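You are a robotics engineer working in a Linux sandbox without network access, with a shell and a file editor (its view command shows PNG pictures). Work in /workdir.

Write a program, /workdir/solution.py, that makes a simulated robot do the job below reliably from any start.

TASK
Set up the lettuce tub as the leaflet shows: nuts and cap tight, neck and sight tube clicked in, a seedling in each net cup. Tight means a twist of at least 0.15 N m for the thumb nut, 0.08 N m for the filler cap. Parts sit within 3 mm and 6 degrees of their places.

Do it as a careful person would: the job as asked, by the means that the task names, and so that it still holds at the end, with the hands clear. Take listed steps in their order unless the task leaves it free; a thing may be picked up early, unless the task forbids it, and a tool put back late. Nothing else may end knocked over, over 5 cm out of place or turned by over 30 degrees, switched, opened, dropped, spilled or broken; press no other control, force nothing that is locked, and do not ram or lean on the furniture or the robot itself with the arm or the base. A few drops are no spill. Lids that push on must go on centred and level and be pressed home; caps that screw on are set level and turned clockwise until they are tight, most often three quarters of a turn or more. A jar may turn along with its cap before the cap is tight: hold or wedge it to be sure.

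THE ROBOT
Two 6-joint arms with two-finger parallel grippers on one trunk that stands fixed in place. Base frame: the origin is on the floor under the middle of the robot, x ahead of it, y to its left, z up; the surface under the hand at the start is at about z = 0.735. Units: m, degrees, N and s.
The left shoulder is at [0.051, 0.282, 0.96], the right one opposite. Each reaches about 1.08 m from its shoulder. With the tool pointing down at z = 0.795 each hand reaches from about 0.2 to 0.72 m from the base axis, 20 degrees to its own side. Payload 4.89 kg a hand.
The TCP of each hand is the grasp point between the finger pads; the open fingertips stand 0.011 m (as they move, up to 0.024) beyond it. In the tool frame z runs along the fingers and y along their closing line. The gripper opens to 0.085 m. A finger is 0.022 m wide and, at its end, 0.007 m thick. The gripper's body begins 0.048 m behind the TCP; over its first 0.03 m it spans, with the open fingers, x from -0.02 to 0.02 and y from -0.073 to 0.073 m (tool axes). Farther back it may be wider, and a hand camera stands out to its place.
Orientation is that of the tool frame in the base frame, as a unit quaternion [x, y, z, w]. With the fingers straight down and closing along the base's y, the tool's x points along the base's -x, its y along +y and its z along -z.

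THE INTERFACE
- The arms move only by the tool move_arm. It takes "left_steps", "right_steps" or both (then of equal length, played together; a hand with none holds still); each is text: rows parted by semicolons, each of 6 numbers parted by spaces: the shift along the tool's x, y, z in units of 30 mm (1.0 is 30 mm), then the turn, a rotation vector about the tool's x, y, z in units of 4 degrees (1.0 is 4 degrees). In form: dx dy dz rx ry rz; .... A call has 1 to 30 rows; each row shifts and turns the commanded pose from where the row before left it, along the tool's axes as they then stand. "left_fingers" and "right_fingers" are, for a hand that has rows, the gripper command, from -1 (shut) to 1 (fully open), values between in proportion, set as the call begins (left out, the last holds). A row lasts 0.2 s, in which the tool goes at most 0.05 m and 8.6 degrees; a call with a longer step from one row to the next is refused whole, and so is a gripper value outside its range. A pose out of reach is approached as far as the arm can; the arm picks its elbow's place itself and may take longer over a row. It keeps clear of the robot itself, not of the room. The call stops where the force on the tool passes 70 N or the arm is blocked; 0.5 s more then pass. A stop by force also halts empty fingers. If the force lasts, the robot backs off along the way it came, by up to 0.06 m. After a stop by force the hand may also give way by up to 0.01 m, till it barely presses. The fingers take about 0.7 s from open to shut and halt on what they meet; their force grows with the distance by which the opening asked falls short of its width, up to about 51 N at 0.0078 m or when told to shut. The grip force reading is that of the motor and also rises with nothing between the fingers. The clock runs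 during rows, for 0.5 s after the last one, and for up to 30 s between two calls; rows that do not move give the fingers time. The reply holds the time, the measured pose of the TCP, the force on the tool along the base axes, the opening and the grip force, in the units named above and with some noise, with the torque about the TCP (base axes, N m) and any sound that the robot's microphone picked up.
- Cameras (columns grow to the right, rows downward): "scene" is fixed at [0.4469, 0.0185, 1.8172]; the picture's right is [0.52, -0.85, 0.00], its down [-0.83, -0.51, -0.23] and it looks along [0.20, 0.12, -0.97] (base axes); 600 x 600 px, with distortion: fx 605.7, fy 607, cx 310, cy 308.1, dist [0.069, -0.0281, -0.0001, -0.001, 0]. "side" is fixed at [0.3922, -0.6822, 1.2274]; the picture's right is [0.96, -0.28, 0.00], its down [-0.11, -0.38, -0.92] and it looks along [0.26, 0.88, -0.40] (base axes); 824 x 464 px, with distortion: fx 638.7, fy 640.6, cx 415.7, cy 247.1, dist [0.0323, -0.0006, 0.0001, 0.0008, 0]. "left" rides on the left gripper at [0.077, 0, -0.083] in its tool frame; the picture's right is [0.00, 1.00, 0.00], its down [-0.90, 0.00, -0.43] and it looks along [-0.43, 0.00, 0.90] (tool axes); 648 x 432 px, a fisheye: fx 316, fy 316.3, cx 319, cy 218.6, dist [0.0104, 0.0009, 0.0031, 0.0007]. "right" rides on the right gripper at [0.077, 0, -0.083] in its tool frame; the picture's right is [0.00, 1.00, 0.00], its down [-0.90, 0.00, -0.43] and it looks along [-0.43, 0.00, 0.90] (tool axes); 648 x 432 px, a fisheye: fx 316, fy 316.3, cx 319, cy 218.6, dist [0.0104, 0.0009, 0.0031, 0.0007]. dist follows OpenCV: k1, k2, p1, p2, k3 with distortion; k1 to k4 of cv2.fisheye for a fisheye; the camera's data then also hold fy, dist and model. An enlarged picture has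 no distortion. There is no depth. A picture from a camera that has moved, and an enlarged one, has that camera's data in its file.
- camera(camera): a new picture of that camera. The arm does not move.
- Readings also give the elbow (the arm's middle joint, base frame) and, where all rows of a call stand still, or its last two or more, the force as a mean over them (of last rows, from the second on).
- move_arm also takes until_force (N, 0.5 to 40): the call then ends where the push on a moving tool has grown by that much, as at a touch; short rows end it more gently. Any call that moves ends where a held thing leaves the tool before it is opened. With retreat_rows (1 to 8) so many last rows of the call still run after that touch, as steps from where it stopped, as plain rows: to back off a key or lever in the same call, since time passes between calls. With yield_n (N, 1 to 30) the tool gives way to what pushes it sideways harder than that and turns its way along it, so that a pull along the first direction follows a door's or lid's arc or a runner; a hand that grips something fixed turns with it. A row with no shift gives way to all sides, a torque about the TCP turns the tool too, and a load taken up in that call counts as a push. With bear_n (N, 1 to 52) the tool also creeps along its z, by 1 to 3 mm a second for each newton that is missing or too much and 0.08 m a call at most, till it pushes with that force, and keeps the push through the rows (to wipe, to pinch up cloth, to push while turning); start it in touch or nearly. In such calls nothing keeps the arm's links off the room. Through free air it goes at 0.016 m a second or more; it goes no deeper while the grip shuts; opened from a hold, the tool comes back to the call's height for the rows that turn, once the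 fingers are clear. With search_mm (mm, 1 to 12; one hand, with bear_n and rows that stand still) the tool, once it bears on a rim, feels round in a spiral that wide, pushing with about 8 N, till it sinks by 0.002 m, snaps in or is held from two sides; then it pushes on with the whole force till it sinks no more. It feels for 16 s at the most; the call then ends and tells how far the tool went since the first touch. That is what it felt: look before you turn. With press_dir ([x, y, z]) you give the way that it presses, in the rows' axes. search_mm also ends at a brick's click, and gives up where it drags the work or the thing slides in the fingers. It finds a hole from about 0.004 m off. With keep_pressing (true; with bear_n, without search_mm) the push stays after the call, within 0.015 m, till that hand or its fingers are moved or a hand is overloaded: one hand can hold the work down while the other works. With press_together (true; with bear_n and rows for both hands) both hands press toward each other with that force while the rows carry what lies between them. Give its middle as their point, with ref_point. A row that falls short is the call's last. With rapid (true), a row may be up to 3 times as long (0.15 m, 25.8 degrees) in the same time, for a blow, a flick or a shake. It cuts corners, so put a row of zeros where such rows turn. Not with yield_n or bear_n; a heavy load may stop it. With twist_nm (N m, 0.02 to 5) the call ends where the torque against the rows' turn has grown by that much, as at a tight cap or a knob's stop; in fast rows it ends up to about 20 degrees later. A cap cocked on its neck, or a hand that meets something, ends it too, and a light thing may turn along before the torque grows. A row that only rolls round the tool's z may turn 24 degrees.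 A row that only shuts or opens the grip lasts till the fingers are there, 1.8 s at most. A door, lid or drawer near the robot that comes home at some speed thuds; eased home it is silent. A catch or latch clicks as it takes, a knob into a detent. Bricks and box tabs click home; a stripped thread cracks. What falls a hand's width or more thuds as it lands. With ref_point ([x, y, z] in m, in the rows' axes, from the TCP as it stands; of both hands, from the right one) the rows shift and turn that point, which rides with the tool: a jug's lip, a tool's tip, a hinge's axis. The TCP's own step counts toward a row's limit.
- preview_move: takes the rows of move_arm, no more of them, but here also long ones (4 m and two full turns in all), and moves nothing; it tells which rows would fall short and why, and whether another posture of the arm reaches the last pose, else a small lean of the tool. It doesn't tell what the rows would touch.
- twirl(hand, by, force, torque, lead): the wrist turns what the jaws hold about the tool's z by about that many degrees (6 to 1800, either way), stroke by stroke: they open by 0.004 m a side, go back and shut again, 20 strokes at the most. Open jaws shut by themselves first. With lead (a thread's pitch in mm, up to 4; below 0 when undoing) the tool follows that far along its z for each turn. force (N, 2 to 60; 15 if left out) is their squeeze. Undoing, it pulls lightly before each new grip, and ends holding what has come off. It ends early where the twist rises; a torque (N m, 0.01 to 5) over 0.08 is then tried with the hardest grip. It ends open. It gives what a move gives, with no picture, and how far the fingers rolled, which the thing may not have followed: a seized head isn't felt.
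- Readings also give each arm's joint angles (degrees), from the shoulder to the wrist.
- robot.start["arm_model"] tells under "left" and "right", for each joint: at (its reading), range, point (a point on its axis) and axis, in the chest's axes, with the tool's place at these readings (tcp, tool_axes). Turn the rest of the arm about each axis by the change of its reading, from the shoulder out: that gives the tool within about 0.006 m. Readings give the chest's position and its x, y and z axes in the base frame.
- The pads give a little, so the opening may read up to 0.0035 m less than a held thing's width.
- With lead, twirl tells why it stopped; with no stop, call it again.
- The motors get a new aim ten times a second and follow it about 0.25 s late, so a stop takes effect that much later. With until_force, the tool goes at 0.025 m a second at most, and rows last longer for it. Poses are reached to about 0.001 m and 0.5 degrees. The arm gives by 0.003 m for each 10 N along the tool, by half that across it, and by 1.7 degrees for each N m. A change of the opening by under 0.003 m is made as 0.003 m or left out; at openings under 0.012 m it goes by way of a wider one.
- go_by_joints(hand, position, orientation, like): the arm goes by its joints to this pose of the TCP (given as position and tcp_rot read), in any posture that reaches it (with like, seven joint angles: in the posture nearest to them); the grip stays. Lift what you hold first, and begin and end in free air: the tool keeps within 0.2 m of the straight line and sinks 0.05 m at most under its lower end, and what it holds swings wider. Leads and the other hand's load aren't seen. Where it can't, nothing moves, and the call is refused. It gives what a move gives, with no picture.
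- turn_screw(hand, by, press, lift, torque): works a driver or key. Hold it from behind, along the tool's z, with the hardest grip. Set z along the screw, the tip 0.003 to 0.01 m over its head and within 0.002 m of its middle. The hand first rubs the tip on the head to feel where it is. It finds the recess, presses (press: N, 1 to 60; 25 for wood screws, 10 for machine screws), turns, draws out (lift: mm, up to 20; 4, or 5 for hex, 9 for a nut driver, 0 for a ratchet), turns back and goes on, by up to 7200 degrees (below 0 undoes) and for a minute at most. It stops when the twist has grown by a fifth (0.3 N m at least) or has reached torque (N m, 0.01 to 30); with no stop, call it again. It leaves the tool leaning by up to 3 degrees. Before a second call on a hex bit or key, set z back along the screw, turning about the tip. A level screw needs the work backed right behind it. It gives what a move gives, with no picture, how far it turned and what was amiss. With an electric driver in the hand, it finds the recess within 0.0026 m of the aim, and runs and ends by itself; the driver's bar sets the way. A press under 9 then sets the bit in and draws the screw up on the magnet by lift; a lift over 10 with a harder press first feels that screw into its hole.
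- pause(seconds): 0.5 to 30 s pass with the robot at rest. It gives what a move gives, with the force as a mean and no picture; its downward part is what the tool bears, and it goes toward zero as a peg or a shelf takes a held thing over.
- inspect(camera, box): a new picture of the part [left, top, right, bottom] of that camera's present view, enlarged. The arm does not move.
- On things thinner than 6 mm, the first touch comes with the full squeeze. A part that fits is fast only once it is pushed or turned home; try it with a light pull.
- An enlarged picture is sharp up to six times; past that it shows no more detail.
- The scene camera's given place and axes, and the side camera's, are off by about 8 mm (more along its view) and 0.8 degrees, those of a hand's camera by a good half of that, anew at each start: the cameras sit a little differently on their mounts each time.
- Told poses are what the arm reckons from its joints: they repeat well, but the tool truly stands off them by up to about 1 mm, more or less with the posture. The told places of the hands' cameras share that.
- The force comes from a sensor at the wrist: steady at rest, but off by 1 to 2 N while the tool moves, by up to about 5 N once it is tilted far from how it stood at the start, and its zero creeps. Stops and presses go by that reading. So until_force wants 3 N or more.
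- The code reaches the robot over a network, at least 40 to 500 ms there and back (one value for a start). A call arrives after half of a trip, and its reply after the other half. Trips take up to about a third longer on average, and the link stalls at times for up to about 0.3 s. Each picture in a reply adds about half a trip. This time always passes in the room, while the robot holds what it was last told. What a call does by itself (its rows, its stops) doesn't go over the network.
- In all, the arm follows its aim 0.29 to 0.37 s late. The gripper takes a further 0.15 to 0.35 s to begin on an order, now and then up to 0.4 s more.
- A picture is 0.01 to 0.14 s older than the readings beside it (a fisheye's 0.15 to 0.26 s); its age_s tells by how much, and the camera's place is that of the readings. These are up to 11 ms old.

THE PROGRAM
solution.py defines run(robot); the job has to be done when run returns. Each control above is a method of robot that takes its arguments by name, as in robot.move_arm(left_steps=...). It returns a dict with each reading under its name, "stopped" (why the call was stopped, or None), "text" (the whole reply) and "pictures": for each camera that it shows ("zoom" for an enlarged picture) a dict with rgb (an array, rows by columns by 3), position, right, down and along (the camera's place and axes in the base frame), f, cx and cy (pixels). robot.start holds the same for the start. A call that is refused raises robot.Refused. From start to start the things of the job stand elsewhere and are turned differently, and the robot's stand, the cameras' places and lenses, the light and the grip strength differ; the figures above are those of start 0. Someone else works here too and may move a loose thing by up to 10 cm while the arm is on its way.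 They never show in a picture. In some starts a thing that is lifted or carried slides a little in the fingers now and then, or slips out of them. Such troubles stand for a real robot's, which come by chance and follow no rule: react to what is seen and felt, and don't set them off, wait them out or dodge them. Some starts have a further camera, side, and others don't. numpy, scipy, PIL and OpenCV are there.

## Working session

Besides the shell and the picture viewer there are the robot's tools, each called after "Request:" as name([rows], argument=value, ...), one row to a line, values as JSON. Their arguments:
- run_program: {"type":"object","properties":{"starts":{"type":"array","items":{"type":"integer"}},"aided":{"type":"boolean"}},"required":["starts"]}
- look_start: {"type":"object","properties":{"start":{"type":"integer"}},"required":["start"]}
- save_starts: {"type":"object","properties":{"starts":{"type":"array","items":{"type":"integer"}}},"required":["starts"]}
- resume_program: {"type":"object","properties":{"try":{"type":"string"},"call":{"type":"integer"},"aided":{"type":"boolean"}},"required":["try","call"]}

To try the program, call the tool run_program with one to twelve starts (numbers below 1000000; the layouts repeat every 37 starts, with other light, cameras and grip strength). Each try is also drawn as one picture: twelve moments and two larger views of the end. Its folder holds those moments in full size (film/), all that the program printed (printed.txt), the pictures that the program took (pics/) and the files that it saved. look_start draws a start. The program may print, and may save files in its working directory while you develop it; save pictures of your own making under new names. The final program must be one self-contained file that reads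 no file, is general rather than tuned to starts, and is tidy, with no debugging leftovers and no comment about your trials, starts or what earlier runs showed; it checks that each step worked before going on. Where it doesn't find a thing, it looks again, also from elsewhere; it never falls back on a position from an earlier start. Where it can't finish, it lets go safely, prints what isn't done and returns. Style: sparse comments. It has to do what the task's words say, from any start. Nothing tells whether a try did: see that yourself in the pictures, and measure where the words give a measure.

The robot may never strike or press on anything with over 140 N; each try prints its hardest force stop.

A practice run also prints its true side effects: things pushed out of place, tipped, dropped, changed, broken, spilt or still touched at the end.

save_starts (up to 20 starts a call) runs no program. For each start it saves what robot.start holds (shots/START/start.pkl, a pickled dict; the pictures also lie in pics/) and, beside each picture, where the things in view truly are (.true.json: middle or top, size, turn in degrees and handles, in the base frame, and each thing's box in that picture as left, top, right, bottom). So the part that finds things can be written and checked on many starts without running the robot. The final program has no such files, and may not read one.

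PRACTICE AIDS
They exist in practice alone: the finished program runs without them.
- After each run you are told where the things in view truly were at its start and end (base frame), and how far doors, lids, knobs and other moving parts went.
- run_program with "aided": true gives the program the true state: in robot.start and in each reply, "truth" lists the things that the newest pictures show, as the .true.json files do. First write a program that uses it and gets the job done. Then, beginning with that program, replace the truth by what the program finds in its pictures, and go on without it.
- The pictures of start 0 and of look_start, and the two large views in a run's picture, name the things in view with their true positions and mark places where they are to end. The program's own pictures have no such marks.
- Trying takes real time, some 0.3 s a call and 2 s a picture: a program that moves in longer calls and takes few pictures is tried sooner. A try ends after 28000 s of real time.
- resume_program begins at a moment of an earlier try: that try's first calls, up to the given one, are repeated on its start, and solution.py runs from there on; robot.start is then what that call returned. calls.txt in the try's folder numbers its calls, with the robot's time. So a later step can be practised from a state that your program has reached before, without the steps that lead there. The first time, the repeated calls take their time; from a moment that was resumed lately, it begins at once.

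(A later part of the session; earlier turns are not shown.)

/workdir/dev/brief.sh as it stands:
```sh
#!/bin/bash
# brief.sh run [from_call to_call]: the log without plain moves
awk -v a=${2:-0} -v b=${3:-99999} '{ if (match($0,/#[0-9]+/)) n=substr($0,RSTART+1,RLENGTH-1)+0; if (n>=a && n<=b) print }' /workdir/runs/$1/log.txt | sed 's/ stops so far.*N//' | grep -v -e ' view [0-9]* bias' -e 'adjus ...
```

```bash
cd /workdir && cat src/6_*.py
```

```text
# ---------------------------------------------------------------- looking, taking and putting down

TILES = [(-200, 150), (110, 130), (-40, 330), (120, -160), (130, -440), (-190, -440), (-200, -140)]
SPOTS = list(product((-205, -275), (-60, -150, 30, -240, 120, -330)))


def tally(thing, records):
    return sum(thing.shape is other.shape and thing.overlaps(other) for other in records)


class Hands:
    """Both arms at the bench. One works while the other is parked."""

    def __init__(self, robot):
        self.bench, self.sounds = None, []
        self.left, self.right = Arm(robot, 'left', self.sounds), Arm(robot, 'right', self.sounds)
        self.arm, self.way, self.views, self.flopped, self.slipped = self.right, None, [], [], []

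    @property
    def arms(self):
        return [self.arm, self.left if self.arm is self.right else self.right]

    def room(self, p, R):
        """The least gap in mm that the hand and its load have in each pose."""
        arm = self.arm
        if not self.bench:
            return (p[:, 2] - 0.98) / MM
        centres, radii = arm.body(p, R, arm.width)
        if arm.load:
            centres = np.concatenate([centres, placed(arm.load.hull, p, R)], 1)
            radii = np.r_[radii, 0 * arm.load.hull[:, 0]]
        carried = self.bench.lid if arm.load and arm.load.shape is LID else None
        return np.min(self.bench.clearance(centres, carried) - radii, 1)

    def travel(self, p, R, opening=None):
        """Goes straight if the way is free, else up, across and down, and no higher than it must."""
        arm = self.arm
        rolls = arm.roll(arm.p, arm.R), arm.roll(p, R)

        def route(count, top, bow):
            t = np.linspace(0, 1, count)
            points = arm.p + t[:, None] * (p - arm.p)
            points[:, 2] = np.linspace(max(arm.p[2], top), max(p[2], top), count)
            z = unit(arm.R[:, 2] + t[:, None] * (R[:, 2] - arm.R[:, 2]))
            inward = bow * np.sin(np.pi * t) + np.clip(0.006 - 1.2 * arm.wrist(points, z)[2], 0, 0.03)
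            points += inward[:, None] * unit((arm.shoulder - points) * [1, 1, 0])
            return points, arm.axes(points, z, rolls[0] + t * (rolls[1] - rolls[0]))

        spare = min(arm.spare(arm.p, arm.R[:, 2]) - 0.005, 0.002)
        for gap, top, bow in product((16, 7), min(arm.p[2], p[2]) + np.arange(0, 0.4, 0.02), (0, 0.08, -0.08)):
            points, axes = route(41, top, bow)
            if arm.spare(points, axes[..., 2]).min() > spare and self.room(points, axes).min() > gap:
                break
        else:
            raise Trouble('there is no free way for the hand')
        pace = (0.6 if arm.load else 1) * gap / 16
        length = norm(np.diff(points, axis=0)).sum()
        swing = norm(turn_of(np.swapaxes(axes[:-1], 1, 2) @ axes[1:])).sum()
        across = list(zip(*route(int(max(length / 0.06, swing / 15) / pace) + 2, top, bow)))

        def upright(a, b, axes):
            count = int(norm(b - a) / 0.04 / pace) + 2
            return [(q, axes) for q in [*np.linspace(a, b, count)[1:], b, b]] if norm(b - a) > MM else []

        poses = upright(arm.p, *across[0]) + across[1:] + across[-1:] * 2 + upright(across[-1][0], p, R)
        arm.follow(*map(np.array, zip(*poses)), still=0, rapid=True, opening=opening)
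        if not arm.stopped and 4 * MM < norm(arm.p - p) < 30 * MM:
            arm.line(p, R)
        if arm.stopped or norm(arm.p - p) > 12 * MM:
            raise Trouble(f'the hand did not arrive ({arm.stopped})')

    def park(self):
        arm = self.arm
        aside = min(self.bench.tub.p[1] + 0.33, 0.55) if arm is self.left and self.bench else 0.55 * arm.mirror
        p = np.array([0.37, aside, 1.08])
        self.travel(p, arm.axes(p, -UP, 0.0), OPEN)

    def use(self, arm):
        if arm is not self.arm:
            self.park()
            self.arm = arm

    def turn_to(self, point):
        """Changes arms where the other one reaches a point much better."""
        self.use(max(self.arms, key=lambda arm: min(arm.spare(point, -UP), 0.03) + 0.02 * (arm is self.arm)))

    def view(self, point, half, distance, roll=0.0, lean=0):
        """Points the hand at a spot, as near to the way asked as it can, and takes a picture."""
        arm = self.arm
        z = np.repeat(-tilted(range(0, 56, 5), 30)[0][..., 2], 3, 0)
        extra = np.resize([0, 0.05, 0.1], len(z))
        p = point - (distance + extra)[:, None] * z
        R = arm.axes(p, z, np.full(len(z), roll))
        costs = angle(z, lean - UP) + 300 * extra + 1e3 * (arm.spare(p, z) < 0.02) + 1e3 * (self.room(p, R) < 25)
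        best = np.argmin(costs)
        if costs[best] > 1e3:
            raise Trouble('the hand cannot get a view')
        self.travel(p[best], R[best], OPEN)
        return arm.look(point, half)

    # ------------------------------------------------------------ first look

    def find_tub(self):
        for x, y in ((0.66, 0.2), (0.6, -0.1), (0.45, 0.3)):
            view = self.view(np.array([x, y, 0.8]), 0.35, 0.3)
            pixels = np.argwhere(cv2.erode(view.evidence[BLUE] * ~view.blind, np.ones((9, 9))) > 200)[:, ::-1]
            if len(pixels) > 3000:
                ray = view.rays(np.median(pixels, 0))
                centre = view.eye + ray * (0.79 - view.eye[2]) / ray[2] + 0.025 * UP
                tub = locate(TUB, centre, 0.06, np.arange(-85.0, 90, 5), [view])
                align(tub, [view], 20 * FLAT + [0, 0, 0, 0, 0, 5], reaches=(14, 10, 6, 4, 3))
                if tub.score > 0.7:
                    return tub
        raise Trouble('the tub is not in sight')

    def calibrate(self):
        """Learns how the hand's camera sits, from views of the tub. Returns the tub as this hand sees it."""
        tub, camera = self.bench.tub.copy(), self.arm.camera
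        out = unit((tub.p - self.arm.shoulder) * [1, 1, 0])
        aside = np.cross(UP, out)
        views = [self.view(tub.p, 0.16, 0.18, roll, lean) for roll, lean in
                 ((0, 0), (110, 0), (40, 0.3 * out + 0.5 * aside), (-40, 0.3 * out - 0.5 * aside), (-110, 0))]
        for reaches in ((14, 10, 10, 6, 4, 2.5), (4, 2.5, 1.4, 1.2, 1.2)):
            rating = align(tub, views, np.array([20, 20, 1, 0.001, 0.001, 5]), reaches=reaches, camera=camera)
        if rating < 0.3:
            raise Trouble('the views of the tub do not agree')
        return tub

    def survey(self):
        self.use(self.left)
        self.bench = Bench(self.find_tub())
        self.bench = bench = Bench(self.calibrate())
        views = []
        for arm, tiles in ((self.left, TILES[:3]), (self.right, TILES[3:])):
            self.use(arm)
            if arm is self.right:
                self.calibrate()
            seen = [self.view(bench.tub.at(x, y, -75), 0.2, 0.28) for x, y in tiles]
            balance(seen, placed(np.array(list(product(range(-350, -130, 20), range(-400, 400, 20), TABLE[5:]))) * MM,
                                 bench.tub.p, bench.tub.R))
            views += seen
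        bench.find_leaflet(views)
        bench.find_lid(views[:3])
        for view in views:
            bench.scan(view)

    # ------------------------------------------------------------ single things

    def examine(self, thing):
        """Takes two close views. Returns the thing with its exact pose, or None if it is not there."""
        point, shape = thing.middle, thing.shape
        self.turn_to(point)
        first = np.copysign(50, self.arm.roll(self.arm.p, self.arm.R))
        half, distance = (0.22, 0.24) if shape is LID else (0.11, 0.15)
        self.views = [self.view(point, half, distance, roll) for roll in (first, -first)]
        return self.pick_out(thing)

    def pick_out(self, thing):
        bench, point, shape = self.bench, thing.middle, thing.shape
        if shape is LID:
            bench.find_lid(self.views)
        for view in self.views:
            view.tell_from_shade(thing)
            bench.scan(view)
        if shape is LID:
            return bench.lid
        thing = min(bench.all(shape), key=lambda t: norm(t.middle - point) - 0.15 * t.score, default=None)
        if thing is None or norm(thing.middle - point) > 0.06:
            return None
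        bench.study(thing, self.views)
        if thing.score < bench.enough(shape):
            bench.loose.remove(thing)
            return None
        return thing

    def look_around(self, point, roll=0.0):
        self.turn_to(point)
        view = self.view(point, 0.22, 0.27, roll)
        if not self.bench.lid:
            self.bench.find_lid([view])
        self.bench.scan(view)

    def flops(self, thing):
        return tally(thing, self.flopped)

    def find(self, shape):
        """Examines the handiest part of a kind, and searches the table if none is known."""
        bench = self.bench
        places = [(bench.tub.at(x, y, -75), roll) for roll in (80.0, -80.0) for x, y in TILES + [(0, 0), (-200, 400)]]
        for _ in range(30):
            bench.missing = shape if len(places) < 9 else None
            known = [t for t in bench.all(shape) if self.flops(t) < 2 or not places]
            if known:
                thing = min(known, key=lambda t: norm(t.p - bench.tub.p) - t.score + self.flops(t) + t.tilt / 200)
                found = self.examine(thing)
                if found:
                    return found
                self.flopped.append(thing.copy())
                self.look_around(thing.middle)
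            elif places:
                self.look_around(*places.pop(0))
        raise Trouble(f'no {shape.name} is in sight')

    def take(self, way):
        bench, arm, grip, thing, shape = self.bench, way.arm, way.grip, way.thing, way.thing.shape
        self.use(arm)
        p, R = grip.poses(thing.p, thing.R)
        self.travel(p + 0.055 * UP, R, grip.opening)
        self.way = way
        bench.confirm(thing, arm.look(thing.middle, max(0.06, *norm(thing.hull - thing.middle))), self.views)
        self.flopped.append(thing.copy())
        p, R = grip.poses(thing.p, thing.R)
        arm.adjust(p * [1, 1, 0] + arm.p * UP, R)
        if arm.feel_down(p[2], 6 * MM, 5):
            raise Trouble(f'the fingers met something at the {shape.name}')
        arm.adjust(p, R)
        if grip.lack > 0.5 * MM:
            arm.line(p + grip.lack * R[:, 2], R, step=0.0012, until_force=4)
        ask = grip.ask
        if shape is SEEDLING:
            ask -= 1.2 * MM * min(tally(thing, self.slipped), 2)
            arm.grip(ask + 4.5 * MM)
        arm.grip(ask)
        if abs(arm.width - grip.width) > min(6 * MM, 0.7 * grip.width) or arm.squeeze < 3 and shape is not SEEDLING:
            raise Trouble(f'the grip missed the {shape.name}')
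        self.flopped.pop()
        arm.load = thing.seen_from(arm.p + R[:, 1] * dot(R[:, 1], p - arm.p), R)
        if thing in bench.loose:
            bench.loose.remove(thing)
        self.lift()

    def lift(self):
        """Lifts the load, and first draws it out from under a neighbour if need be."""
        arm = self.arm
        column = arm.held.hull + np.arange(3, 60, 6)[:, None, None] * MM * UP
        shifts = np.r_[[0 * UP], 12 * MM * heading(np.arange(0, 360, 45.0))]
        gaps = [min([t.distance(column + shift).min() for t in self.bench.loose], default=9) for shift in shifts]
        if gaps[0] < 1.5 * (1 + (arm.load.shape is LID)) and max(gaps) > gaps[0] + 2:
            arm.line(arm.p + 4 * MM * UP)
            arm.line(arm.p + shifts[np.argmax(gaps)], step=0.004)
            self.way.thing.p = self.way.thing.p + shifts[np.argmax(gaps)]
        arm.line(arm.p + 0.025 * UP, step=0.008, still=0)
        if arm.stopped:
            raise Trouble(f'the {arm.load.shape.name} did not come up ({arm.stopped})')

    def tool_for(self, goal):
        R = goal.R @ self.arm.load.R.T
        return goal.p - R @ self.arm.load.p, R

    def refit_load(self, view):
        arm = self.arm
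        held = arm.held
        view.screen([])
        slack = np.array({NUT: [1.5, 0.5, 1.5, 4, 12, 0.3], SEEDLING: [2.5, 0.3, 2.5, 0.3, 10, 0.3]}
                         .get(held.shape, [1.5, 0.3, 1.5, 0.3, 4, 0.3]))
        settle(held, [view], slack, arm.R)
        align(held, [view], slack, arm.R)
        return held

    def holding(self):
        arm = self.arm
        if arm.load.shape is SEEDLING:
            return self.refit_load(arm.look(arm.held.middle, 0.06)).score > 0.4
        return arm.squeeze > 3 and arm.width > 3 * MM

    def let_go(self):
        arm = self.arm
        arm.grip(self.way.grip.opening)
        arm.load = self.way = None
        arm.line(arm.p + 0.06 * UP, step=0.015, still=0)

    def free_spots(self, thing):
        """Poses for a thing on the bare table: standing, and then lying so that it can be stood up from there."""
        bench, shape = self.bench, thing.shape
        spots = [bench.tub.at(x, y, TABLE[5]) for x, y in SPOTS]
        spots = [p for p in spots if all(norm(t.middle - p) > 0.075 + t.shape.height / 2 for t in bench.loose)][:5]
        standing = [Thing(shape, p, np.eye(3)) for p in spots]
        yield from standing
        tilt = min(shape.rests, key=lambda t: abs(t - 90))
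        for p in spots:
            lying = [Thing(shape, p + shape.sole(tilt) * UP - R @ shape.middle, R)
                     for R in SPINS[::2] @ turn([0, tilt, 0])]
            ways = filter(None, [plan(bench, self.arms, t, standing, [thing]) for t in lying])
            yield from [way.thing for way in sorted(ways, key=lambda way: way.cost)]

    def put_down(self, goal):
        arm = self.arm
        p, R = self.tool_for(goal)
        self.travel(p + 0.03 * UP, R)
        if not self.holding():
            self.slipped.append(self.way.thing.copy())
        arm.feel_down(p[2] - (1 if goal.shape is SEEDLING else 5) * MM, 10 * MM, 3)
        thing = goal.copy()
        self.let_go()
        thing.score = 1.0
        if thing.shape is not LID:
            self.bench.loose.append(thing)

    def push_free(self, thing):
        """Nudges a thing out of a tight spot. Tells whether there was a way to."""
        push = plan_push(self.bench, self.arms, thing)
        if push:
            arm, p, R, shift = push
            self.use(arm)
            self.travel(p + 0.055 * UP, R, 0)
            arm.adjust(p + 0.055 * UP, R)
            if not arm.feel_down(p[2], 6 * MM):
                arm.line(p + shift, R, step=0.005, until_force=4)
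                thing.p = thing.p + (arm.p - p) * [1, 1, 0]
                arm.line(arm.p - 6 * MM * unit(shift))
            arm.line(arm.p + 0.06 * UP, step=0.015, still=0)
        return bool(push)

    def set_aside(self, thing, depth=0):
        """Stands a thing on a free spot, or lays it there; else clears a neighbour away, or pushes it free."""
        bench, shape = self.bench, thing.shape
        if self.flops(thing) + tally(thing, self.slipped) in (3, 6) and self.push_free(thing):
            return self.flopped.append(thing.copy())
        others = sorted(set(bench.loose) - {thing}, key=lambda t: t.distance(thing.hull).min())[:3 * (depth < 2)]
        for (lack, brushed), count in product(((1.5 * MM, []), (6 * MM, [CROWN])), range(len(others) + 1)):
            way = plan(bench, self.arms, thing, self.free_spots(thing), others[:count] + brushed, lack=lack)
            if way and count:
                other = self.examine(others[count - 1])
                return other and self.set_aside(other, depth + 1)
            if way:
                self.take(way)
                return self.put_down(way.goal)
        if not self.push_free(thing):
            self.flopped.append(thing.copy())
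            raise Trouble(f'no grip fits the {shape.name} where it lies')

    def fetch(self, goal, lean):
        """Ends with a part in the hand, held so that it can go to the goal."""
        bench, shape = self.bench, goal.shape
        for _ in range(10):
            thing = self.find(shape)
            way = (thing.tilt < 1 or shape is LID) and plan(bench, self.arms, thing, [goal], lean=lean)
            if way:
                return self.take(way)
            if thing.tilt < 1 and not self.flops(thing) and len(bench.all(shape)) > 1:
                self.flopped.append(thing.copy())
            elif shape is not LID:
                self.set_aside(thing)
        raise Trouble(f'the {shape.name} would not come to hand')

    def free_hand(self):
        """Puts back what the hand still holds."""
        arm = self.arm
        if arm.load:
            arm.line(arm.p + 0.05 * UP, step=0.008)
            if self.holding():
                return self.put_down(self.way.thing)
            self.slipped.append(self.way.thing.copy())
        if self.way:
            self.let_go()

    def recover(self):
        self.free_hand()
        self.look_around(self.arm.p * [1, 1, 0] + self.bench.ground(self.arm.p) * UP)

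    def withdraw(self):
        with suppress(Trouble):
            self.free_hand()
        with suppress(Trouble):
            if self.arm.load:
                self.arm.feel_down(self.bench.ground(self.arm.p), force=3)
                self.let_go()
            self.park()
```

```bash
cd /workdir && cat src/7_*.py; cat dev/trace.py; cat dev/b.sh; cat dev/x_drop2.py
```

```text
# ---------------------------------------------------------------- the job

class Job(Hands):
    """The leaflet's steps. Heights are in mm over a part's final place."""

    @property
    def popped(self):
        return self.sounds[-1:] == ['pop']

    def aim(self, above, rim):
        """Holds the load over its goal and, once the lid is on, checks both in a picture."""
        arm, goal, shape = self.arm, self.way.goal, self.way.goal.shape
        p, R = self.tool_for(goal)
        self.travel(p + (above + 12) * MM * UP, R)
        if not self.bench.closed:
            return
        view = arm.look(goal.p + rim * MM * UP, 0.075)
        if shape is not TUBE:
            held = self.refit_load(view)
            if held.score < 0.3 or held.tilt > 12 and shape is not SEEDLING:
                raise Trouble(f'the {shape.name} sits badly in the fingers')
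        self.bench.track(goal, view, arm.held)

    def tap(self, caught):
        """Sets the cap down again nearer to where it bears on the neck, which a spiral search would lever out."""
        arm = self.arm
        arm.press(8)
        if arm.p[2] > caught:
            p, R, torque = arm.p, arm.R, arm.torque
            arm.line(p + 8 * MM * UP)
            arm.adjust(p + (1.4 * unit(np.cross(UP, torque - arm.torque)) + 3 * UP) * MM, R)
            arm.feel_down(p[2] - 8 * MM, 10 * MM)

    def lower(self, p, R, rim, rest):
        """Lowers the load past the height where a rim may catch it. Tells whether it came to rest in place."""
        arm, shape = self.arm, self.arm.load.shape
        arm.adjust(p * [1, 1, 0] + arm.p * UP, R)
        if not arm.feel_down(p[2] + (rim + 3) * MM):
            arm.adjust(p + (rim + 3) * MM * UP, R)
            arm.feel_down(p[2] + (rest - 2.5) * MM, min(rim + 5, 14) * MM)
        if 'left the tool' in arm.stopped:
            raise Trouble(f'the {shape.name} left the fingers')
        caught = p[2] + (rest + min((rim - rest) / 2, 5)) * MM
        for _ in range({SEEDLING: 0, CAP: 6}.get(shape, 2)):
            if arm.p[2] < caught or norm((arm.p - p)[:2]) > 4.5 * MM:
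                break
            if shape is CAP:
                self.tap(caught)
            else:
                arm.press(8, search_mm=4)
        return arm.p[2] < caught + 1.5 * MM and norm((arm.p - p)[:2]) < 5.5 * MM

    def insert(self, above, rim, rest=0):
        arm = self.arm
        for twist in (0, 0.7, -0.7):
            self.aim(above, rim)
            p, R = self.tool_for(self.way.goal)
            if self.lower(p, turn(twist * UP) @ R, rim, rest):
                return
            arm.line(arm.p * [1, 1, 0] + (p + (above + 12) * MM) * UP, step=0.008)
        raise Trouble(f'the {arm.load.shape.name} did not go in')

    def drop_in(self, above, rim, rest=0):
        self.insert(above, rim, rest)
        self.let_go()

    def click_in(self, above, rim):
        self.insert(above, rim, 1.6)
        self.sounds.clear()
        for search in ({}, {'search_mm': 4}):
            self.arm.press(50, **search)
            if self.sounds[-1:] == ['snap']:
                return self.let_go()
        raise Trouble(f'the {self.arm.load.shape.name} did not click')

    def press_home(self, shape):
        """Presses on the flange of the neck or the sight tube; a push on the cap does not click the neck in."""
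        arm, p, width = self.arm, self.bench.done(shape)[0].p, HOLDS[CAP if shape is NECK else shape][0][2] * MM
        arm.grip(width + 13 * MM)
        arm.adjust(p * [1, 1, 0] + arm.p * UP, arm.R)
        arm.feel_down(p[2] + 12 * MM + tip_depth(width))
        arm.grip(width - 5 * MM)
        arm.press(50)
        arm.grip(width + 13 * MM)
        arm.line(arm.p + 0.04 * UP, step=0.045)

    def screw_on(self, rim, pitch, torque):
        arm, grip, goal, gone = self.arm, self.way.grip, self.way.goal, 0
        self.sounds.clear()
        self.insert(rim, rim, THREAD)
        for _ in range(12):
            if self.popped:
                self.press_home(NECK)
                arm.adjust(goal.p + (grip.p[2] + THREAD / 2 * MM) * UP, arm.R)
                gone = 0.8 * THREAD
            elif norm((goal.p - arm.p)[:2]) > 2 * MM and goal.shape is NUT:
                arm.grip(grip.opening)
                arm.adjust(goal.p + (grip.p[2] + max(THREAD - gone, 0) * MM) * UP, arm.R)
            gone += arm.twirl(1800, pitch, torque=torque)
            if (arm.stopped or gone > 2 * THREAD) and not self.popped:
                break
        if 'torque asked' in arm.stopped and gone > 0.75 * THREAD or self.popped:
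            return self.let_go()
        for _ in range(4):
            arm.twirl(-1800, -pitch)
            if arm.stopped:
                break
        arm.grip(grip.ask)
        raise Trouble(f'the {goal.shape.name} did not run down its thread')

    def steps(self):
        """Each part, its place, how far the fingers may lean on it, and how it is fitted."""
        yield FLOAT, (*RING_AT, BASIN[5]), 10, lambda: self.drop_in(10, 10)
        yield LID, (0, 0, LID_TOP), 0, lambda: self.drop_in(29, 17)
        for at in STUDS:
            yield NUT, (*at, -0.2), 0, lambda: self.screw_on(13, 1, 0.25)
        yield TUBE, (*RING_AT, -5.9), 0, lambda: self.click_in(30.5, 5.9)
        yield NECK, (*NECK_AT, -7.5), 0, lambda: self.click_in(7.5, 7.5)
        yield CAP, (*NECK_AT, 6.8), 0, lambda: self.screw_on(10.7, 2, 0.13)
        for at in CUPS_AT:
            yield CUP, (*at, -34.4), 20, lambda: self.drop_in(34.4, 34.4)
        for at in CUPS_AT:
            yield SEEDLING, (*at, -27), 20, lambda: self.drop_in(39, 39, 2.5)

    def in_place(self, goal):
        """Whether a part that is only set in shows in its place. A fallen float may seem to stand, from one side."""
        if goal.shape is not FLOAT and self.bench.shows_in_place(goal, self.arm.look(goal.middle, 0.06)):
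            return True
        self.turn_to(goal.middle)
        seen = (self.bench.shows_in_place(goal, self.view(goal.middle, 0.06, 0.17, roll)) for roll in (50, -50))
        return all(seen) if goal.shape is FLOAT else any(seen)

    def fit(self, shape, at, lean, method):
        bench = self.bench
        for attempt in range(8):
            try:
                if attempt:
                    self.recover()
                    if shape in MARKS and self.in_place(bench.goal(shape, at)):
                        break
                self.fetch(bench.goal(shape, at), lean)
                method()
                if shape not in MARKS or self.in_place(bench.goal(shape, at)):
                    break
                raise Trouble(f'the {shape.name} does not show in its place')
            except (Trouble, ValueError) as trouble:
                print(f'Trying again: {trouble}.')
        else:
            raise Trouble(f'the {shape.name} could not be fitted')
        goal = bench.goal(shape, at)
        if shape is LID:
            self.check_lid(goal)
        bench.loose = [t for t in bench.loose if not t.overlaps(goal)]
        bench.fitted.append(goal)

    def check_lid(self, goal):
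        self.bench.lid, seen = goal, goal.copy()
        views = [self.view(goal.p, 0.16, 0.16, roll) for roll in (60, -60)]
        rating = align(seen, views, np.array([3, 3, 3, 1, 1, 1]), reaches=(6, 4, 2.5, 1.5))
        if rating < 0.3 or seen.p[2] - goal.p[2] > 5 * MM or seen.tilt > 2.5:
            raise Trouble('the lid does not lie on the tub')
        goal.p, goal.R = seen.p * [1, 1, 0] + goal.p * UP, frame(UP, seen.R[:, 0])

    def review(self):
        """Makes good what has been disturbed since it was fitted."""
        bench = self.bench
        self.turn_to(bench.lid.p)
        self.view(bench.lid.p, 0.16, 0.2)
        lost = [t for t in bench.done(SEEDLING) if not self.in_place(t)]
        bench.fitted = [t for t in bench.fitted if t not in lost]
        for shape, at, *rest in self.steps():
            if shape is SEEDLING and any(norm(t.p - bench.lid.at(*at)) < MM for t in lost):
                self.fit(shape, at, *rest)
        for part in bench.done(NECK) + bench.done(TUBE):
            if self.popped:
                self.turn_to(part.p)
                p, sides = part.p + 0.12 * UP, frame(-UP, np.outer((1, -1), bench.lid.R[:, 1]))
                self.travel(p, sides[np.argmin(np.abs(self.arm.roll(p, sides)))])
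                self.press_home(part.shape)
        if self.popped:
            raise Trouble('the neck or the sight tube has popped out')

    def assemble(self):
        for _ in range(2):
            with suppress(Trouble):
                self.survey()
                break
        else:
            self.survey()
        for step in self.steps():
            self.fit(*step)
        self.review()


def run(robot):
    job = Job(robot)
    try:
        job.assemble()
    except Trouble as trouble:
        left = [shape.name for shape, *_ in job.steps()][len(job.bench.fitted) if job.bench else 0:]
        print(f'Stopped: {trouble}. Not fitted: {", ".join(left) or "nothing"}.')
    job.withdraw()


# ======== development tail: logging only ========
import builtins, pickle, time, traceback, os
np.set_printoptions(precision=2, suppress=True, linewidth=200)
_log = open('log.txt', 'w'); _say = builtins.print
_S = dict(clock=0, n=0, calls=0, job=None, t0=time.time())
def print(*a):
    _say('%6.1f #%d' % (_S['clock'], _S['calls']), *a, file=_log, flush=True)
def _loc(p):
    b = _S['job'].bench
    return np.round(b.tub.local(p), 1) if b else np.round(p, 3)
def _desc(t):
    return '%s@%s t%.0f s%.2f' % (t.shape.name.split()[-1], _loc(t.p), t.tilt, t.score) if t else 'None'
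class _Robot:
    def __init__(s, robot): s.robot, s.start, s.Refused = robot, robot.start, robot.Refused
    def __getattr__(s, name):
        def call(**kw):
            r = getattr(s.robot, name)(**kw); _S['calls'] += 1; _S['clock'] = r.get('clock', _S['clock']); _S['reply'] = r
            if name != 'inspect':
                side = kw.get('hand') or ('left' if 'left_steps' in kw else 'right')
                extra = [l[:260] for l in r['text'].split('\n') if l.strip() and not l.startswith(('stops so far', 'stopped', 'heard', 'left_', 'right_', 'chest', 'clock', 'left joints', 'right joints'))]
                extra += ['HEARD %r' % r.get('heard')] * ('heard' in r)
                opts = {k.split('_')[-1] if 'fing' in k else k: (round(v, 2) if isinstance(v, float) else v) for k, v in kw.items() if 'steps' not in k and k not in ('rapid', 'hand')}
                _say('        #%d' % _S['calls'], name[:4], side[0], kw.get(side + '_steps', '').count(';') + 1, opts or '', _loc(np.array(r[side + '_position']) + getattr(_S['job'], side).bias),
                     'F', np.round(r[side + '_ft_force']), 'w%.1f g%.1f' % (r[side + '_gripper_width'] * 1000, r[side + '_grasp_force']), (r['stopped'] or '')[:75], *extra, file=_log, flush=True)
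            return r
        return call
def _wrap(cls, name, after):
    f = getattr(cls, name)
    def g(self, *a, **k):
        r = f(self, *a, **k); after(self, r, *a, **k); return r
    setattr(cls, name, g)
def _state():
    j = _S['job']; b = j.bench; f = lambda t: t and (t.shape.name, t.p, t.R, t.score, t.grain)
    return dict(cams={a.side: (a.camera.shift, a.camera.twist, a.camera.cast, a.bias, f(a.load)) for a in j.arms}, arm=j.arm.side,
                bench=b and dict(tub=f(b.tub), lid=f(b.lid), leaflet=f(b.leaflet), loose=[f(t) for t in b.loose], fitted=[f(t) for t in b.fitted]))
def _looked(arm, view, centre, half):
    pic = dict(_S['reply']['pictures']['zoom']); pic['rgb'] = cv2.imencode('.jpg', pic['rgb'], [cv2.IMWRITE_JPEG_QUALITY, 96, cv2.IMWRITE_JPEG_SAMPLING_FACTOR, cv2.IMWRITE_JPEG_SAMPLING_FACTOR_444])[1]
    _S['n'] += 1; view.n = _S['n']
    with open('views.pkl', 'ab') as f: pickle.dump(dict(n=_S['n'], call=_S['calls'], pic=pic, side=arm.side, w=arm.width, state=_state(), centre=centre, truth=_S['reply'].get('truth')), f)
    _say('        #%d view %d bias' % (_S['calls'], _S['n']), arm.bias / MM, turn_of(arm.R.T @ view.tool_R), file=_log, flush=True)
_wrap(Arm, 'look', _looked)
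_wrap(Hands, 'calibrate', lambda j, r: print('cal', j.arm.side, r.p, turn_of(r.R), j.arm.camera.shift / MM, turn_of(j.arm.camera.twist)))
_wrap(Hands, 'survey', lambda j, r: print('survey', _desc(j.bench.lid), _desc(j.bench.leaflet), *[_desc(t) for t in j.bench.loose]))
_wrap(Hands, 'examine', lambda j, r, t: print('examine', _desc(t), '->', _desc(r), [v.n for v in j.views]))
_track = Bench.track
def _t(b, goal, view, held):
    p = goal.p; _track(b, goal, view, held); print('track', (goal.p - p) / MM, 'yaw %.2f' % turn_of(b.lid.R @ b.tub.R.T)[2], 'view', view.n)
Bench.track = _t
_confirm = Bench.confirm
def _c(b, t, v, e):
    p = t.middle
    try: _confirm(b, t, v, e)
    finally: print('confirm', _desc(t), (t.middle - p) / MM, 'shows %.2f' % v.shows(t))
Bench.confirm = _c
def _load(j, r, v):
    h = j.arm.held; print('load', _desc(r), (r.middle - h.middle) @ j.arm.R / MM, turn_of(r.R @ h.R.T) @ j.arm.R, 'shows %.2f' % v.shows(r), 'view', v.n)
_wrap(Hands, 'refit_load', _load)
_sip = Bench.shows_in_place
def _s(b, goal, view):
    global settle
    old, box = settle, []
    def settle(t, *a): old(t, *a); box.append(t)
    try: r = _sip(b, goal, view)
    finally: settle = old
    print('inplace', _desc(box[0]), (box[0].p - goal.p) / MM, r, 'view', view.n); return r
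Bench.shows_in_place = _s
_align = align
def align(thing, views, *a, **k):
    r = _align(thing, views, *a, **k)
    if thing.shape in (TUB, LID): print('align', thing.shape.name, '%.2f' % r, _desc(thing) if _S['job'].bench else '')
    return r
def _adj(arm, r, p, R): _say('        adjusted', (arm.p - p) / MM, turn_of(arm.R @ R.T), file=_log, flush=True)
_wrap(Arm, 'adjust', _adj)
_plan = plan
def plan(bench, arms, thing, goals, without=(), **k):
    t0 = time.process_time(); w = _plan(bench, arms, thing, goals, without, **k)
    if thing in bench.loose or thing is bench.lid: print('plan', _desc(thing), len(without), '->', w and '%s lean %d width %.0f open %.0f lack %.1f cost %.1f %s' % (w.arm.side, w.grip.lean, w.grip.width / MM, w.grip.opening / MM, w.grip.lack / MM, w.cost, _desc(w.goal)), '%.1fs' % (time.process_time() - t0))
    return w
_init = Job.__init__
def _i(self, robot): _S['job'] = self; _init(self, robot)
Job.__init__ = _i
_run = run
def run(robot):
    try: _run(_Robot(robot))
    except Exception: print(traceback.format_exc()); _say('CRASH')
    print('end: real %.0f s, cpu %.0f s' % (time.time() - _S['t0'], time.process_time()))
#!/bin/bash
W=${4:-170} dev/brief.sh $1 $2 $3 | grep -v -e "fingers: -0.[0-9]*}" -e 'drift' | sed -e 's/ F \[[^]]*\]//' -e 's/ s0.00//' -e 's/^[0-9.]* #/#/' -e 's/ [0-9.]*s$//' -e 's/{until_force: \([0-9]\)}/uf\1/' -e 's/stopped in row [0-9]* ([a-z]* hand): //' | grep -v 'uf[0-9] [^T]*g[0-9.]* $'

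# ======== experiment: lets parts fall on their way, and aims the cap off centre once ========
_D = dict(rng=None, todo=None, off=False)
_play = Arm.play
def _p(arm, rows, opening=None, **o):
    j = _S['job']
    if _D['rng'] is None:
        _D['rng'] = g = np.random.default_rng(int(abs(arm.robot.start['left_position'][0]) * 1e4 + abs(arm.robot.start['right_position'][1]) * 1e7))
        _D['todo'] = {FLOAT: [0] * (g.random() < .6), LID: [], NUT: [], TUBE: [], NECK: [], CAP: [], CUP: [g.integers(6)], SEEDLING: [g.integers(3), 3 + g.integers(3)]}
    s = arm.load and arm.load.shape
    if s and o.get('rapid') and len(rows) > 8 and j.way.goal.p[2] > j.bench.tub.p[2] - 0.068 and len(j.bench.done(s)) in _D['todo'][s]:
        _D['todo'][s].remove(len(j.bench.done(s))); k = int(_D['rng'].integers(3, len(rows) - 1))
        _play(arm, rows[:k], None, **o); _play(arm, np.zeros((3, 6)), arm.width + 0.012)
        print('DROPPED', s.name, k, len(rows), _loc(arm.held.middle)); arm.grip(j.way.grip.ask); arm.stopped = 'dropped: the held thing left the tool'
        return
    _play(arm, rows, opening, **o)
Arm.play = _p
_lower = Job.lower
def _l(self, p, R, rim, rest):
    if self.arm.load.shape is CAP and not _D['off']:
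        _D['off'] = True; d = 2.5 * MM * heading(_D['rng'].uniform(0, 360)); p = p + d; print('OFFSET', d / MM)
    return _lower(self, p, R, rim, rest)
Job.lower = _l
_fit = Job.fit
def _f(self, shape, at, *a):
    try: _fit(self, shape, at, *a)
    except Trouble as t:
        print('FAILED', shape.name, t)
        if shape is LID: raise
        with suppress(Trouble): self.free_hand()
        if shape is CUP: self.bench.fitted.append(self.bench.goal(shape, at))
Job.fit = _f
```

```bash
cd /workdir && grep -v '^        ' runs/024_start45/log.txt | grep -n -e Trying -e 'end:' -e Stopped -e Error -e DROPPED -e FAILED | cut -c1-160; dev/b.sh 024_start45 1560 1800 150 | head -120
```

```text
13:  91.7 #50 DROPPED float 8 19 [-128.4 -197.6   73.7]
14:  93.4 #51 Trying again: the hand did not arrive (dropped: the held thing left the tool).
64:1523.9 #330 Trying again: the filler cap did not run down its thread.
95:1836.7 #487 Trying again: the filler cap would not come to hand.
126:2131.9 #644 Trying again: the filler cap would not come to hand.
157:2433.7 #802 Trying again: the filler cap would not come to hand.
188:2754.3 #970 Trying again: the filler cap would not come to hand.
219:3049.7 #1128 Trying again: the filler cap would not come to hand.
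250:3352.4 #1290 Trying again: the filler cap would not come to hand.
281:3661.6 #1450 Trying again: the filler cap would not come to hand.
282:3661.6 #1450 FAILED filler cap the filler cap could not be fitted
300:3760.1 #1500 DROPPED net cup 4 21 [   1.8 -299.6   58.1]
301:3761.6 #1501 Trying again: the hand did not arrive (dropped: the held thing left the tool).
336:3949.0 #1597 Trying again: the seedling is no longer where it was.
355:4063.8 #1661 DROPPED seedling 10 25 [135.5  15.1  74.2]
356:4065.3 #1662 Trying again: the hand did not arrive (dropped: the held thing left the tool).
376:4197.8 #1733 DROPPED seedling 18 23 [-44.   25.   95.9]
377:4199.2 #1734 Trying again: the hand did not arrive (dropped: the held thing left the tool).
393:4316.0 #1787 Trying again: the fingers met something at the seedling.
407:4361.8 #1811 Trying again: the seedling is no longer where it was.
414:4385.4 #1826 Trying again: the seedling is no longer where it was.
421:4409.2 #1841 Trying again: the seedling is no longer where it was.
428:4433.0 #1856 Trying again: the seedling is no longer where it was.
435:4456.4 #1871 Trying again: the seedling is no longer where it was.
442:4480.2 #1886 Trying again: the seedling is no longer where it was.
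443:4480.2 #1886 FAILED seedling the seedling could not be fitted
447:4494.1 #1894 Trying again: the seedling is no longer where it was.
454:4518.0 #1909 Trying again: the seedling is no longer where it was.
466:4595.9 #1953 Trying again: the seedling is no longer where it was.
473:4632.5 #1975 Trying again: the seedling did not come up (stopped in row 1 (left hand): the held thing left the tool; the commanded pose is now the measured 
481:4658.5 #1992 Trying again: the seedling is no longer where it was.
503:4836.5 #2088 Trying again: the seedling is no longer where it was.
514:4907.5 #2122 Trying again: the fingers met something at the seedling.
524:5019.6 #2179 Trying again: the fingers met something at the seedling.
525:5019.6 #2179 FAILED seedling the seedling could not be fitted
530:5036.0 #2191 Stopped: the neck or the sight tube has popped out. Not fitted: seedling, seedling, seedling.
531:5040.3 #2192 end: real 6464 s, cpu 335 s
#1562 load cup@[-42.9 24.2 14.6] t0 s0.86 [-1.52 -0.11 2.37] [ 0. -0.43 -0.3 ] shows 0.96 view 310
#1562 track [ 0.21 -0.04 0. ] yaw -0.18 view 310
#1567 move l 17 uf4 [-46.2 26. 32.3] w47.7 g7.3 TOUCH r15
#1568 move l 1 {fingers: 0.46} [-46.2 26. 32.3] w62.1 g0.1 
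#1570 inplace cup@[-45.7 25.2 -28.4] t0 s0.99 [-0.15 -0.33 0. ] True view 311
#1575 examine cup@[ 87.4 -385.4 -70. ] t0 s0.93 -> cup@[ 87.4 -385.4 -70. ] t0 s0.93 [312, 313]
#1575 plan cup@[ 87.4 -385.4 -70. ] t0 s0.93 0 -> right lean 0 width 49 open 62 lack 0.0 cost 1.5 cup@[-45.7 -36.4 -28.4] t0
#1576 move r 7 {fingers: 0.46} [ 87.7 -384.9 44.8] w62.1 g0.0 
#1577 confirm cup@[ 87.2 -384.9 -70. ] t0 s0.90 [-0.12 0.5 -0. ] shows 1.00
#1581 move r 1 {fingers: 0.06} [ 87.3 -384.9 -10. ] w48.0 g9.8 
#1584 load cup@[-45.5 -36.8 15.1] t0 s0.84 [-1.19 0.13 2.45] [ 0.04 0.1 -0.29] shows 0.94 view 315
#1584 track [ 1.15 -0.21 0. ] yaw -0.09 view 315
#1587 move r 17 uf4 [-44.4 -36.1 32.3] w48.0 g10.2 TOUCH r16
#1588 move r 1 {fingers: 0.46} [-44.4 -36.1 32.3] w62.4 g0.1 
#1590 inplace cup@[-44.3 -36.2 -28.4] t0 s0.98 [ 0.3 0.42 -0. ] True view 316
#1595 examine seedling@[170.2 -35.3 -70. ] t0 s0.84 -> seedling@[168.2 -30.5 -70. ] t0 s0.73 [317, 318]
#1595 plan seedling@[168.2 -30.5 -70. ] t0 s0.73 0 -> left lean 0 width 34 open 48 lack 0.0 cost 1.7 seedling@[ 47.6 87.2 -21. ] t0
#1596 move l 9 {fingers: 0.12} [167.8 -30.5 49.7] w48.0 g0.0 
#1597 confirm seedling@[170.5 -35.1 -70. ] t0 s0.81 [ 2.33 -4.62 -0. ] shows 1.00
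#1597 Trying again: the seedling is no longer where it was.
#1598 move l 1 {fingers: 0.12} [168. -30.6 49.8] w48.0 g0.0 
#1602 inplace seedling@[ 47.6 87.3 -21. ] t0 [-0.04 0.07 0. ] False view 321
#1604 inplace seedling@[ 47.8 87.2 -21. ] t0 [ 0.14 -0.02 0. ] False view 322
#1606 inplace seedling@[ 47.7 87.2 -21. ] t0 [0.1 0.01 0. ] False view 323
#1610 examine seedling@[170.2 175.1 -70. ] t0 s0.79 -> seedling@[169.9 175.4 -70. ] t0 s0.82 [324, 325]
#1610 plan seedling@[169.9 175.4 -70. ] t0 s0.82 0 -> left lean 0 width 34 open 48 lack 0.0 cost 1.7 seedling@[ 47.6 87.2 -21. ] t0
#1611 move l 4 {fingers: 0.12} [169.7 175.1 48.9] w48.0 g0.0 
#1612 confirm seedling@[169.6 175.4 -70. ] t0 s0.87 [-0.27 -0.03 -0. ] shows 1.00
#1621 load seedling@[48.1 87. 26.7] t1 s0.89 [-1.77 -0.22 3.51] [0.05 0.81 0.03] shows 0.96 view 327
#1621 track [-0.39 0.09 0. ] yaw -0.09 view 327
#1624 move l 1 {fingers: 0.12} [47.1 87.3 43.5] w47.1 g0.1 
#1626 inplace seedling@[ 44.7 87. -21. ] t0 s0.87 [-2.92 -0.18 0. ] True view 328
#1630 examine seedling@[133. 101.4 -70. ] t0 s0.79 -> seedling@[133.4 102.6 -70. ] t0 s0.73 [329, 330]
#1630 plan seedling@[133.4 102.6 -70. ] t0 s0.73 0 -> left lean 0 width 34 open 48 lack 0.0 cost 2.5 seedling@[ 47.5 25.2 -21. ] t0
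#1631 move l 4 {fingers: 0.12} [134.1 102.9 49.2] w47.1 g0.0 
#1632 confirm seedling@[133.4 102. -70. ] t0 s0.72 [-0.02 -0.62 -0. ] shows 1.00
#1639 load seedling@[48. 23.5 25.2] t1 s0.81 [-2.5 -0.22 5.49] [-0.1 1.29 0.01] shows 0.96 view 332
#1639 track [-0.56 0.75 0. ] yaw -0.09 view 332
#1645 move l 1 {fingers: 0.12} [47. 26.2 42.8] w47.7 g0.0 
#1647 inplace seedling@[ 45.7 29.4 -21. ] t0 s0.88 [-1.8 4.22 0.01] True view 333
#1651 examine seedling@[170.2 35.3 -70. ] t0 s0.75 -> seedling@[170.5 35.5 -70. ] t0 s0.76 [334, 335]
#1651 plan seedling@[170.5 35.5 -70. ] t0 s0.76 0 -> left lean 0 width 34 open 48 lack 0.0 cost 1.8 seedling@[ 47.4 -36.8 -21. ] t0
#1652 move l 4 {fingers: 0.12} [170.5 35.5 49.3] w47.1 g0.1 
#1653 confirm seedling@[170.7 36.1 -70. ] t0 s0.84 [ 0.23 0.59 -0. ] shows 1.00
#1661 move l 3 {fingers: 0.04} [135.7 15.3 99.1] w44.4 g0.0 HEARD thud
#1661 DROPPED seedling 10 25 [135.5 15.1 74.2]
#1662 Trying again: the hand did not arrive (dropped: the held thing left the tool).
#1664 load seedling@[129.8 12. 84.8] t10 s0.04 [-1.27 -0.08 -0.33] [ 0.12 10.4 -0. ] shows 0.96 view 337
#1665 move l 1 {fingers: 0.12} [135.1 15.1 148.6] w47.7 g0.1 
#1669 inplace seedling@[ 47.5 -36.9 -21. ] t0 [ 0.07 -0.06 0. ] False view 339
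#1671 inplace seedling@[ 47.4 -36.7 -21. ] t0 [0. 0.05 0. ] False view 340
#1673 inplace seedling@[ 47.5 -36.8 -21. ] t0 [ 0.03 -0.04 -0. ] False view 341
#1677 examine seedling@[ 170.7 -104.5 -70. ] t0 s0.66 -> seedling@[ 170.7 -104.5 -70. ] t0 s0.66 [342, 343]
#1677 plan seedling@[ 170.7 -104.5 -70. ] t0 s0.66 0 -> left lean 0 width 34 open 48 lack 0.0 cost 3.2 seedling@[ 47.4 -36.8 -21. ] t0 1.
#1678 move l 9 {fingers: 0.12} [ 170.3 -104.3 53.3] w47.1 g0.0 
#1679 confirm seedling@[ 171. -104.4 -70. ] t0 s0.72 [ 0.26 0.1 -0. ] shows 1.00
#1688 load seedling@[ 49.2 -38.1 24.4] t2 s0.84 [-3.21 0.09 6.34] [-0.73 1.13 0.11] shows 0.98 view 345
#1688 track [-0.89 0.45 0. ] yaw -0.09 view 345
#1695 move l 1 {fingers: 0.12} [ 47.1 -37.1 47.1] w47.7 g0.0 
#1697 inplace seedling@[ 46.8 -34.3 -21. ] t0 s0.74 [-0.59 2.46 0. ] True view 346
#1701 examine seedling@[170.9 -34.4 -70. ] t0 s0.74 -> seedling@[170.5 -34.5 -70. ] t0 s0.67 [347, 348]
#1701 plan seedling@[170.5 -34.5 -70. ] t0 s0.67 0 -> left lean 0 width 34 open 48 lack 0.0 cost 1.5 seedling@[-44.4 87.3 -21. ] t0
#1702 move l 8 {fingers: 0.12} [171.5 -35.1 49.2] w47.1 g0.1 
#1703 confirm seedling@[170.6 -35.2 -70. ] t0 s0.76 [ 0.04 -0.68 -0. ] shows 1.00
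#1712 load seedling@[-42.7 87.8 25.5] t1 s0.88 [-2.3 -0.15 4.92] [-0.29 1.07 0.1 ] shows 0.96 view 350
#1712 track [-0.19 0.07 0. ] yaw -0.09 view 350
#1718 move l 1 {fingers: 0.12} [-44.9 87.2 42.3] w47.7 g0.0 
#1720 inplace seedling@[-47. 88.3 -21. ] t0 s0.73 [-2.61 0.98 0. ] True view 351
#1724 examine seedling@[ 153.6 -220.2 -70. ] t0 s0.75 -> seedling@[ 153.9 -220.1 -70. ] t0 s0.78 [352, 353]
#1724 plan seedling@[ 153.9 -220.1 -70. ] t0 s0.78 0 -> left lean 0 width 34 open 48 lack 0.0 cost 2.0 seedling@[-44.5 25.3 -21. ] t0 1.2
#1725 move l 5 {fingers: 0.12} [ 154.4 -219.5 49.2] w47.1 g0.1 
#1726 confirm seedling@[ 154.4 -220. -70. ] t0 s0.77 [ 0.54 0.14 -0. ] shows 1.00
#1733 move l 3 {fingers: 0.04} [-44. 24.9 120.2] w44.4 g0.0 
#1733 DROPPED seedling 18 23 [-44. 25. 95.9]
#1734 Trying again: the hand did not arrive (dropped: the held thing left the tool).
#1736 load seedling@[-42.1 22.8 106.8] t3 s-0.02 [-0.72 0.15 -1.29] [ 0.03 -2.62 -0.01] shows 0.92 view 355
#1737 move l 1 {fingers: 0.12} [-43.5 24.8 169.7] w47.7 g0.0 
#1741 inplace seedling@[-43.8 25.9 -21. ] t0 s-0.01 [ 0.7 0.59 -0. ] False view 357
#1743 inplace seedling@[-44. 26.6 -21. ] t0 s-0.01 [ 0.51 1.27 -0. ] False view 358
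#1745 inplace seedling@[-44.4 25.2 -21. ] t0 [ 0.02 -0.16 0. ] False view 359
#1749 examine seedling@[ 79.4 51.3 -59.4] t82 s0.58 -> seedling@[134.1 32. -44.2] t99 s0.64 [360, 361]
#1749 plan seedling@[134.1 32. -44.2] t99 s0.64 0 -> left lean -90 width 30 open 36 lack 0.0 cost 7.5 seedling@[-225. -25.6 -66.9] t84 12
#1751 confirm seedling@[134.5 31.4 -50.1] t93 s0.51 [-0.99 -0.25 -1.63] shows 0.94
#1763 load seedling@[-225.6 -24.6 -38.2] t82 s-0.01 [ 0.32 -0.03 -0.26] [-0.14 -1.77 0.03] shows 0.83 view 363
#1770 examine seedling@[-225. -25.6 -66.9] t84 s1.00 -> None [364, 365]
#1782 examine seedling@[-29.7 25.3 19.1] t85 s0.56 -> seedling@[-37.3 36. 31.7] t99 s0.90 [370, 371]
#1782 plan seedling@[-37.3 36. 31.7] t99 s0.90 0 -> None
#1782 plan seedling@[-37.3 36. 31.7] t99 s0.90 1 -> None
#1782 plan seedling@[-37.3 36. 31.7] t99 s0.90 2 -> None
#1782 plan seedling@[-37.3 36. 31.7] t99 s0.90 1 -> left lean -110 width 30 open 36 lack 0.0 cost 9.2 seedling@[-225. -25.6 -66.9] t84 12
#1784 confirm seedling@[-36.7 36.8 31.9] t99 s0.77 [0.78 0.5 0.1 ] shows 0.96
#1787 move l 16 uf5 [-24. 43. 52.4] w36.3 g0.0 TOUCH r15
#1787 Trying again: the fingers met something at the seedling.
#1792 inplace seedling@[-43. 26.1 -21. ] t0 s-0.01 [ 1.43 0.75 -0. ] False view 374
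#1794 inplace seedling@[-43.9 26.7 -21. ] t0 s-0.01 [ 0.53 1.4 -0. ] False view 375
#1796 inplace seedling@[-44.5 25.4 -21. ] t0 [-0.03 0.03 0. ] False view 376
#1800 examine seedling@[136.3 33.2 -60.7] t80 s0.72 -> seedling@[131.4 31.6 -52.8] t90 s0.72 [377, 378]
#1800 plan seedling@[131.4 31.6 -52.8] t90 s0.72 0 -> None
#1800 plan seedling@[131.4 31.6 -52.8] t90 s0.72 1 -> None
#1800 plan seedling@[131.4 31.6 -52.8] t90 s0.72 2 -> None
#1800 plan seedling@[131.4 31.6 -52.8] t90 s0.72 1 -> None
#1800 plan seedling@[131.4 31.6 -52.8] t90 s0.72 2 -> None
#1800 plan seedling@[131.4 31.6 -52.8] t90 s0.72 3 -> None
```

```bash
cd /workdir && dev/b.sh 024_start45 1800 1860 150 | head -50; python3 dev/t_ov.py 024_start45 60 317 318 319 360 361 362 377 378; cat dev/t_ov.py | head -40
```

```text
#1800 examine seedling@[136.3 33.2 -60.7] t80 s0.72 -> seedling@[131.4 31.6 -52.8] t90 s0.72 [377, 378]
#1800 plan seedling@[131.4 31.6 -52.8] t90 s0.72 0 -> None
#1800 plan seedling@[131.4 31.6 -52.8] t90 s0.72 1 -> None
#1800 plan seedling@[131.4 31.6 -52.8] t90 s0.72 2 -> None
#1800 plan seedling@[131.4 31.6 -52.8] t90 s0.72 1 -> None
#1800 plan seedling@[131.4 31.6 -52.8] t90 s0.72 2 -> None
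#1800 plan seedling@[131.4 31.6 -52.8] t90 s0.72 3 -> None
#1801 move l 9 {fingers: -1.0} [135.8 13.8 20.7] w0.0 g32.4 
#1809 examine seedling@[131.9 101.8 -52.8] t90 s0.72 -> seedling@[130.1 98.1 -58.3] t79 s0.69 [379, 380]
#1809 plan seedling@[130.1 98.1 -58.3] t79 s0.69 0 -> left lean -20 width 34 open 48 lack 0.0 cost 4.1 seedling@[-205. -60. -79.] t0
#1810 move l 10 {fingers: 0.12} [126.8 163. 15.8] w48.0 g0.0 
#1811 confirm seedling@[130.2 99.1 -58.5] t73 s0.42 [-0.17 -0.03 4.15] shows 1.00
#1811 Trying again: the seedling is no longer where it was.
#1812 move l 1 {fingers: 0.12} [126.2 162.7 15.6] w48.0 g0.0 
#1816 inplace seedling@[-44. 27. -21.] t0 s0.25 [0.51 1.68 0. ] False view 383
#1818 inplace seedling@[-43.8 26.8 -21. ] t0 s-0.01 [0.67 1.45 0. ] False view 384
#1820 inplace seedling@[-44.4 25.2 -21. ] t0 [ 0.09 -0.12 0. ] False view 385
#1824 examine seedling@[130.2 99.1 -58.5] t73 s0.42 -> seedling@[130.1 98. -58.4] t78 s0.68 [386, 387]
#1824 plan seedling@[130.1 98. -58.4] t78 s0.68 0 -> left lean -20 width 34 open 40 lack 0.0 cost 4.0 seedling@[-205. -60. -79.] t0
#1826 confirm seedling@[130.3 99.1 -58.6] t71 s0.31 [-0.42 -0.34 4.66] shows 0.92
#1826 Trying again: the seedling is no longer where it was.
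#1831 inplace seedling@[-44.3 27. -21. ] t0 s0.24 [ 0.14 1.64 -0. ] False view 390
#1833 inplace seedling@[-43.8 26.8 -21. ] t0 s-0.01 [ 0.67 1.41 -0. ] False view 391
#1835 inplace seedling@[-44.7 25.3 -21. ] t0 [-0.21 -0.04 -0. ] False view 392
#1839 examine seedling@[119.4 97.3 -53.4] t90 s0.80 -> seedling@[130.2 97.9 -58.3] t79 s0.68 [393, 394]
#1839 plan seedling@[130.2 97.9 -58.3] t79 s0.68 0 -> left lean -20 width 34 open 48 lack 0.0 cost 4.1 seedling@[-205. -60. -79.] t0
#1840 move l 15 {fingers: 0.12} [125.6 162.7 16.4] w48.0 g0.1 
#1841 confirm seedling@[130.4 98.5 -58.3] t74 s0.35 [ 0.34 -0.07 2.95] shows 1.00
#1841 Trying again: the seedling is no longer where it was.
#1842 move l 1 {fingers: 0.12} [125.4 162.8 16.2] w48.0 g0.1 
#1846 inplace seedling@[-44.2 26.8 -21. ] t0 s0.24 [0.26 1.46 0. ] False view 397
#1848 inplace seedling@[-43.8 26.8 -21. ] t0 s-0.01 [ 0.66 1.41 -0. ] False view 398
#1850 inplace seedling@[-44.5 25.4 -21. ] t0 [-0.07 0.05 -0. ] False view 399
#1854 examine seedling@[129.7 98. -57.6] t78 s0.67 -> seedling@[129.7 98. -57.6] t78 s0.67 [400, 401]
#1854 plan seedling@[129.7 98. -57.6] t78 s0.67 0 -> left lean -20 width 34 open 40 lack 0.0 cost 3.9 seedling@[-205. -60. -79.] t0
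#1856 confirm seedling@[130.3 99.2 -58.6] t71 s0.35 [ 0.07 -0.05 3.27] shows 0.94
#1856 Trying again: the seedling is no longer where it was.
# t_ov.py RUN half n..: crops with the loose things known after each view
exec(open('dev/show.py').read().split("if __name__")[0])
R=records(sys.argv[1]); ims=[]
for n in map(int,sys.argv[3:]):
    v,B=restore(R[n],R[min(n+1,max(R))]['state']); im,M=crop(v,R[n]['centre'],float(sys.argv[2]),320,0.8)
    for t in B.loose: over(im,M,v,t)
    ims.append(label(im,str(n)))
tile(ims,4)
```

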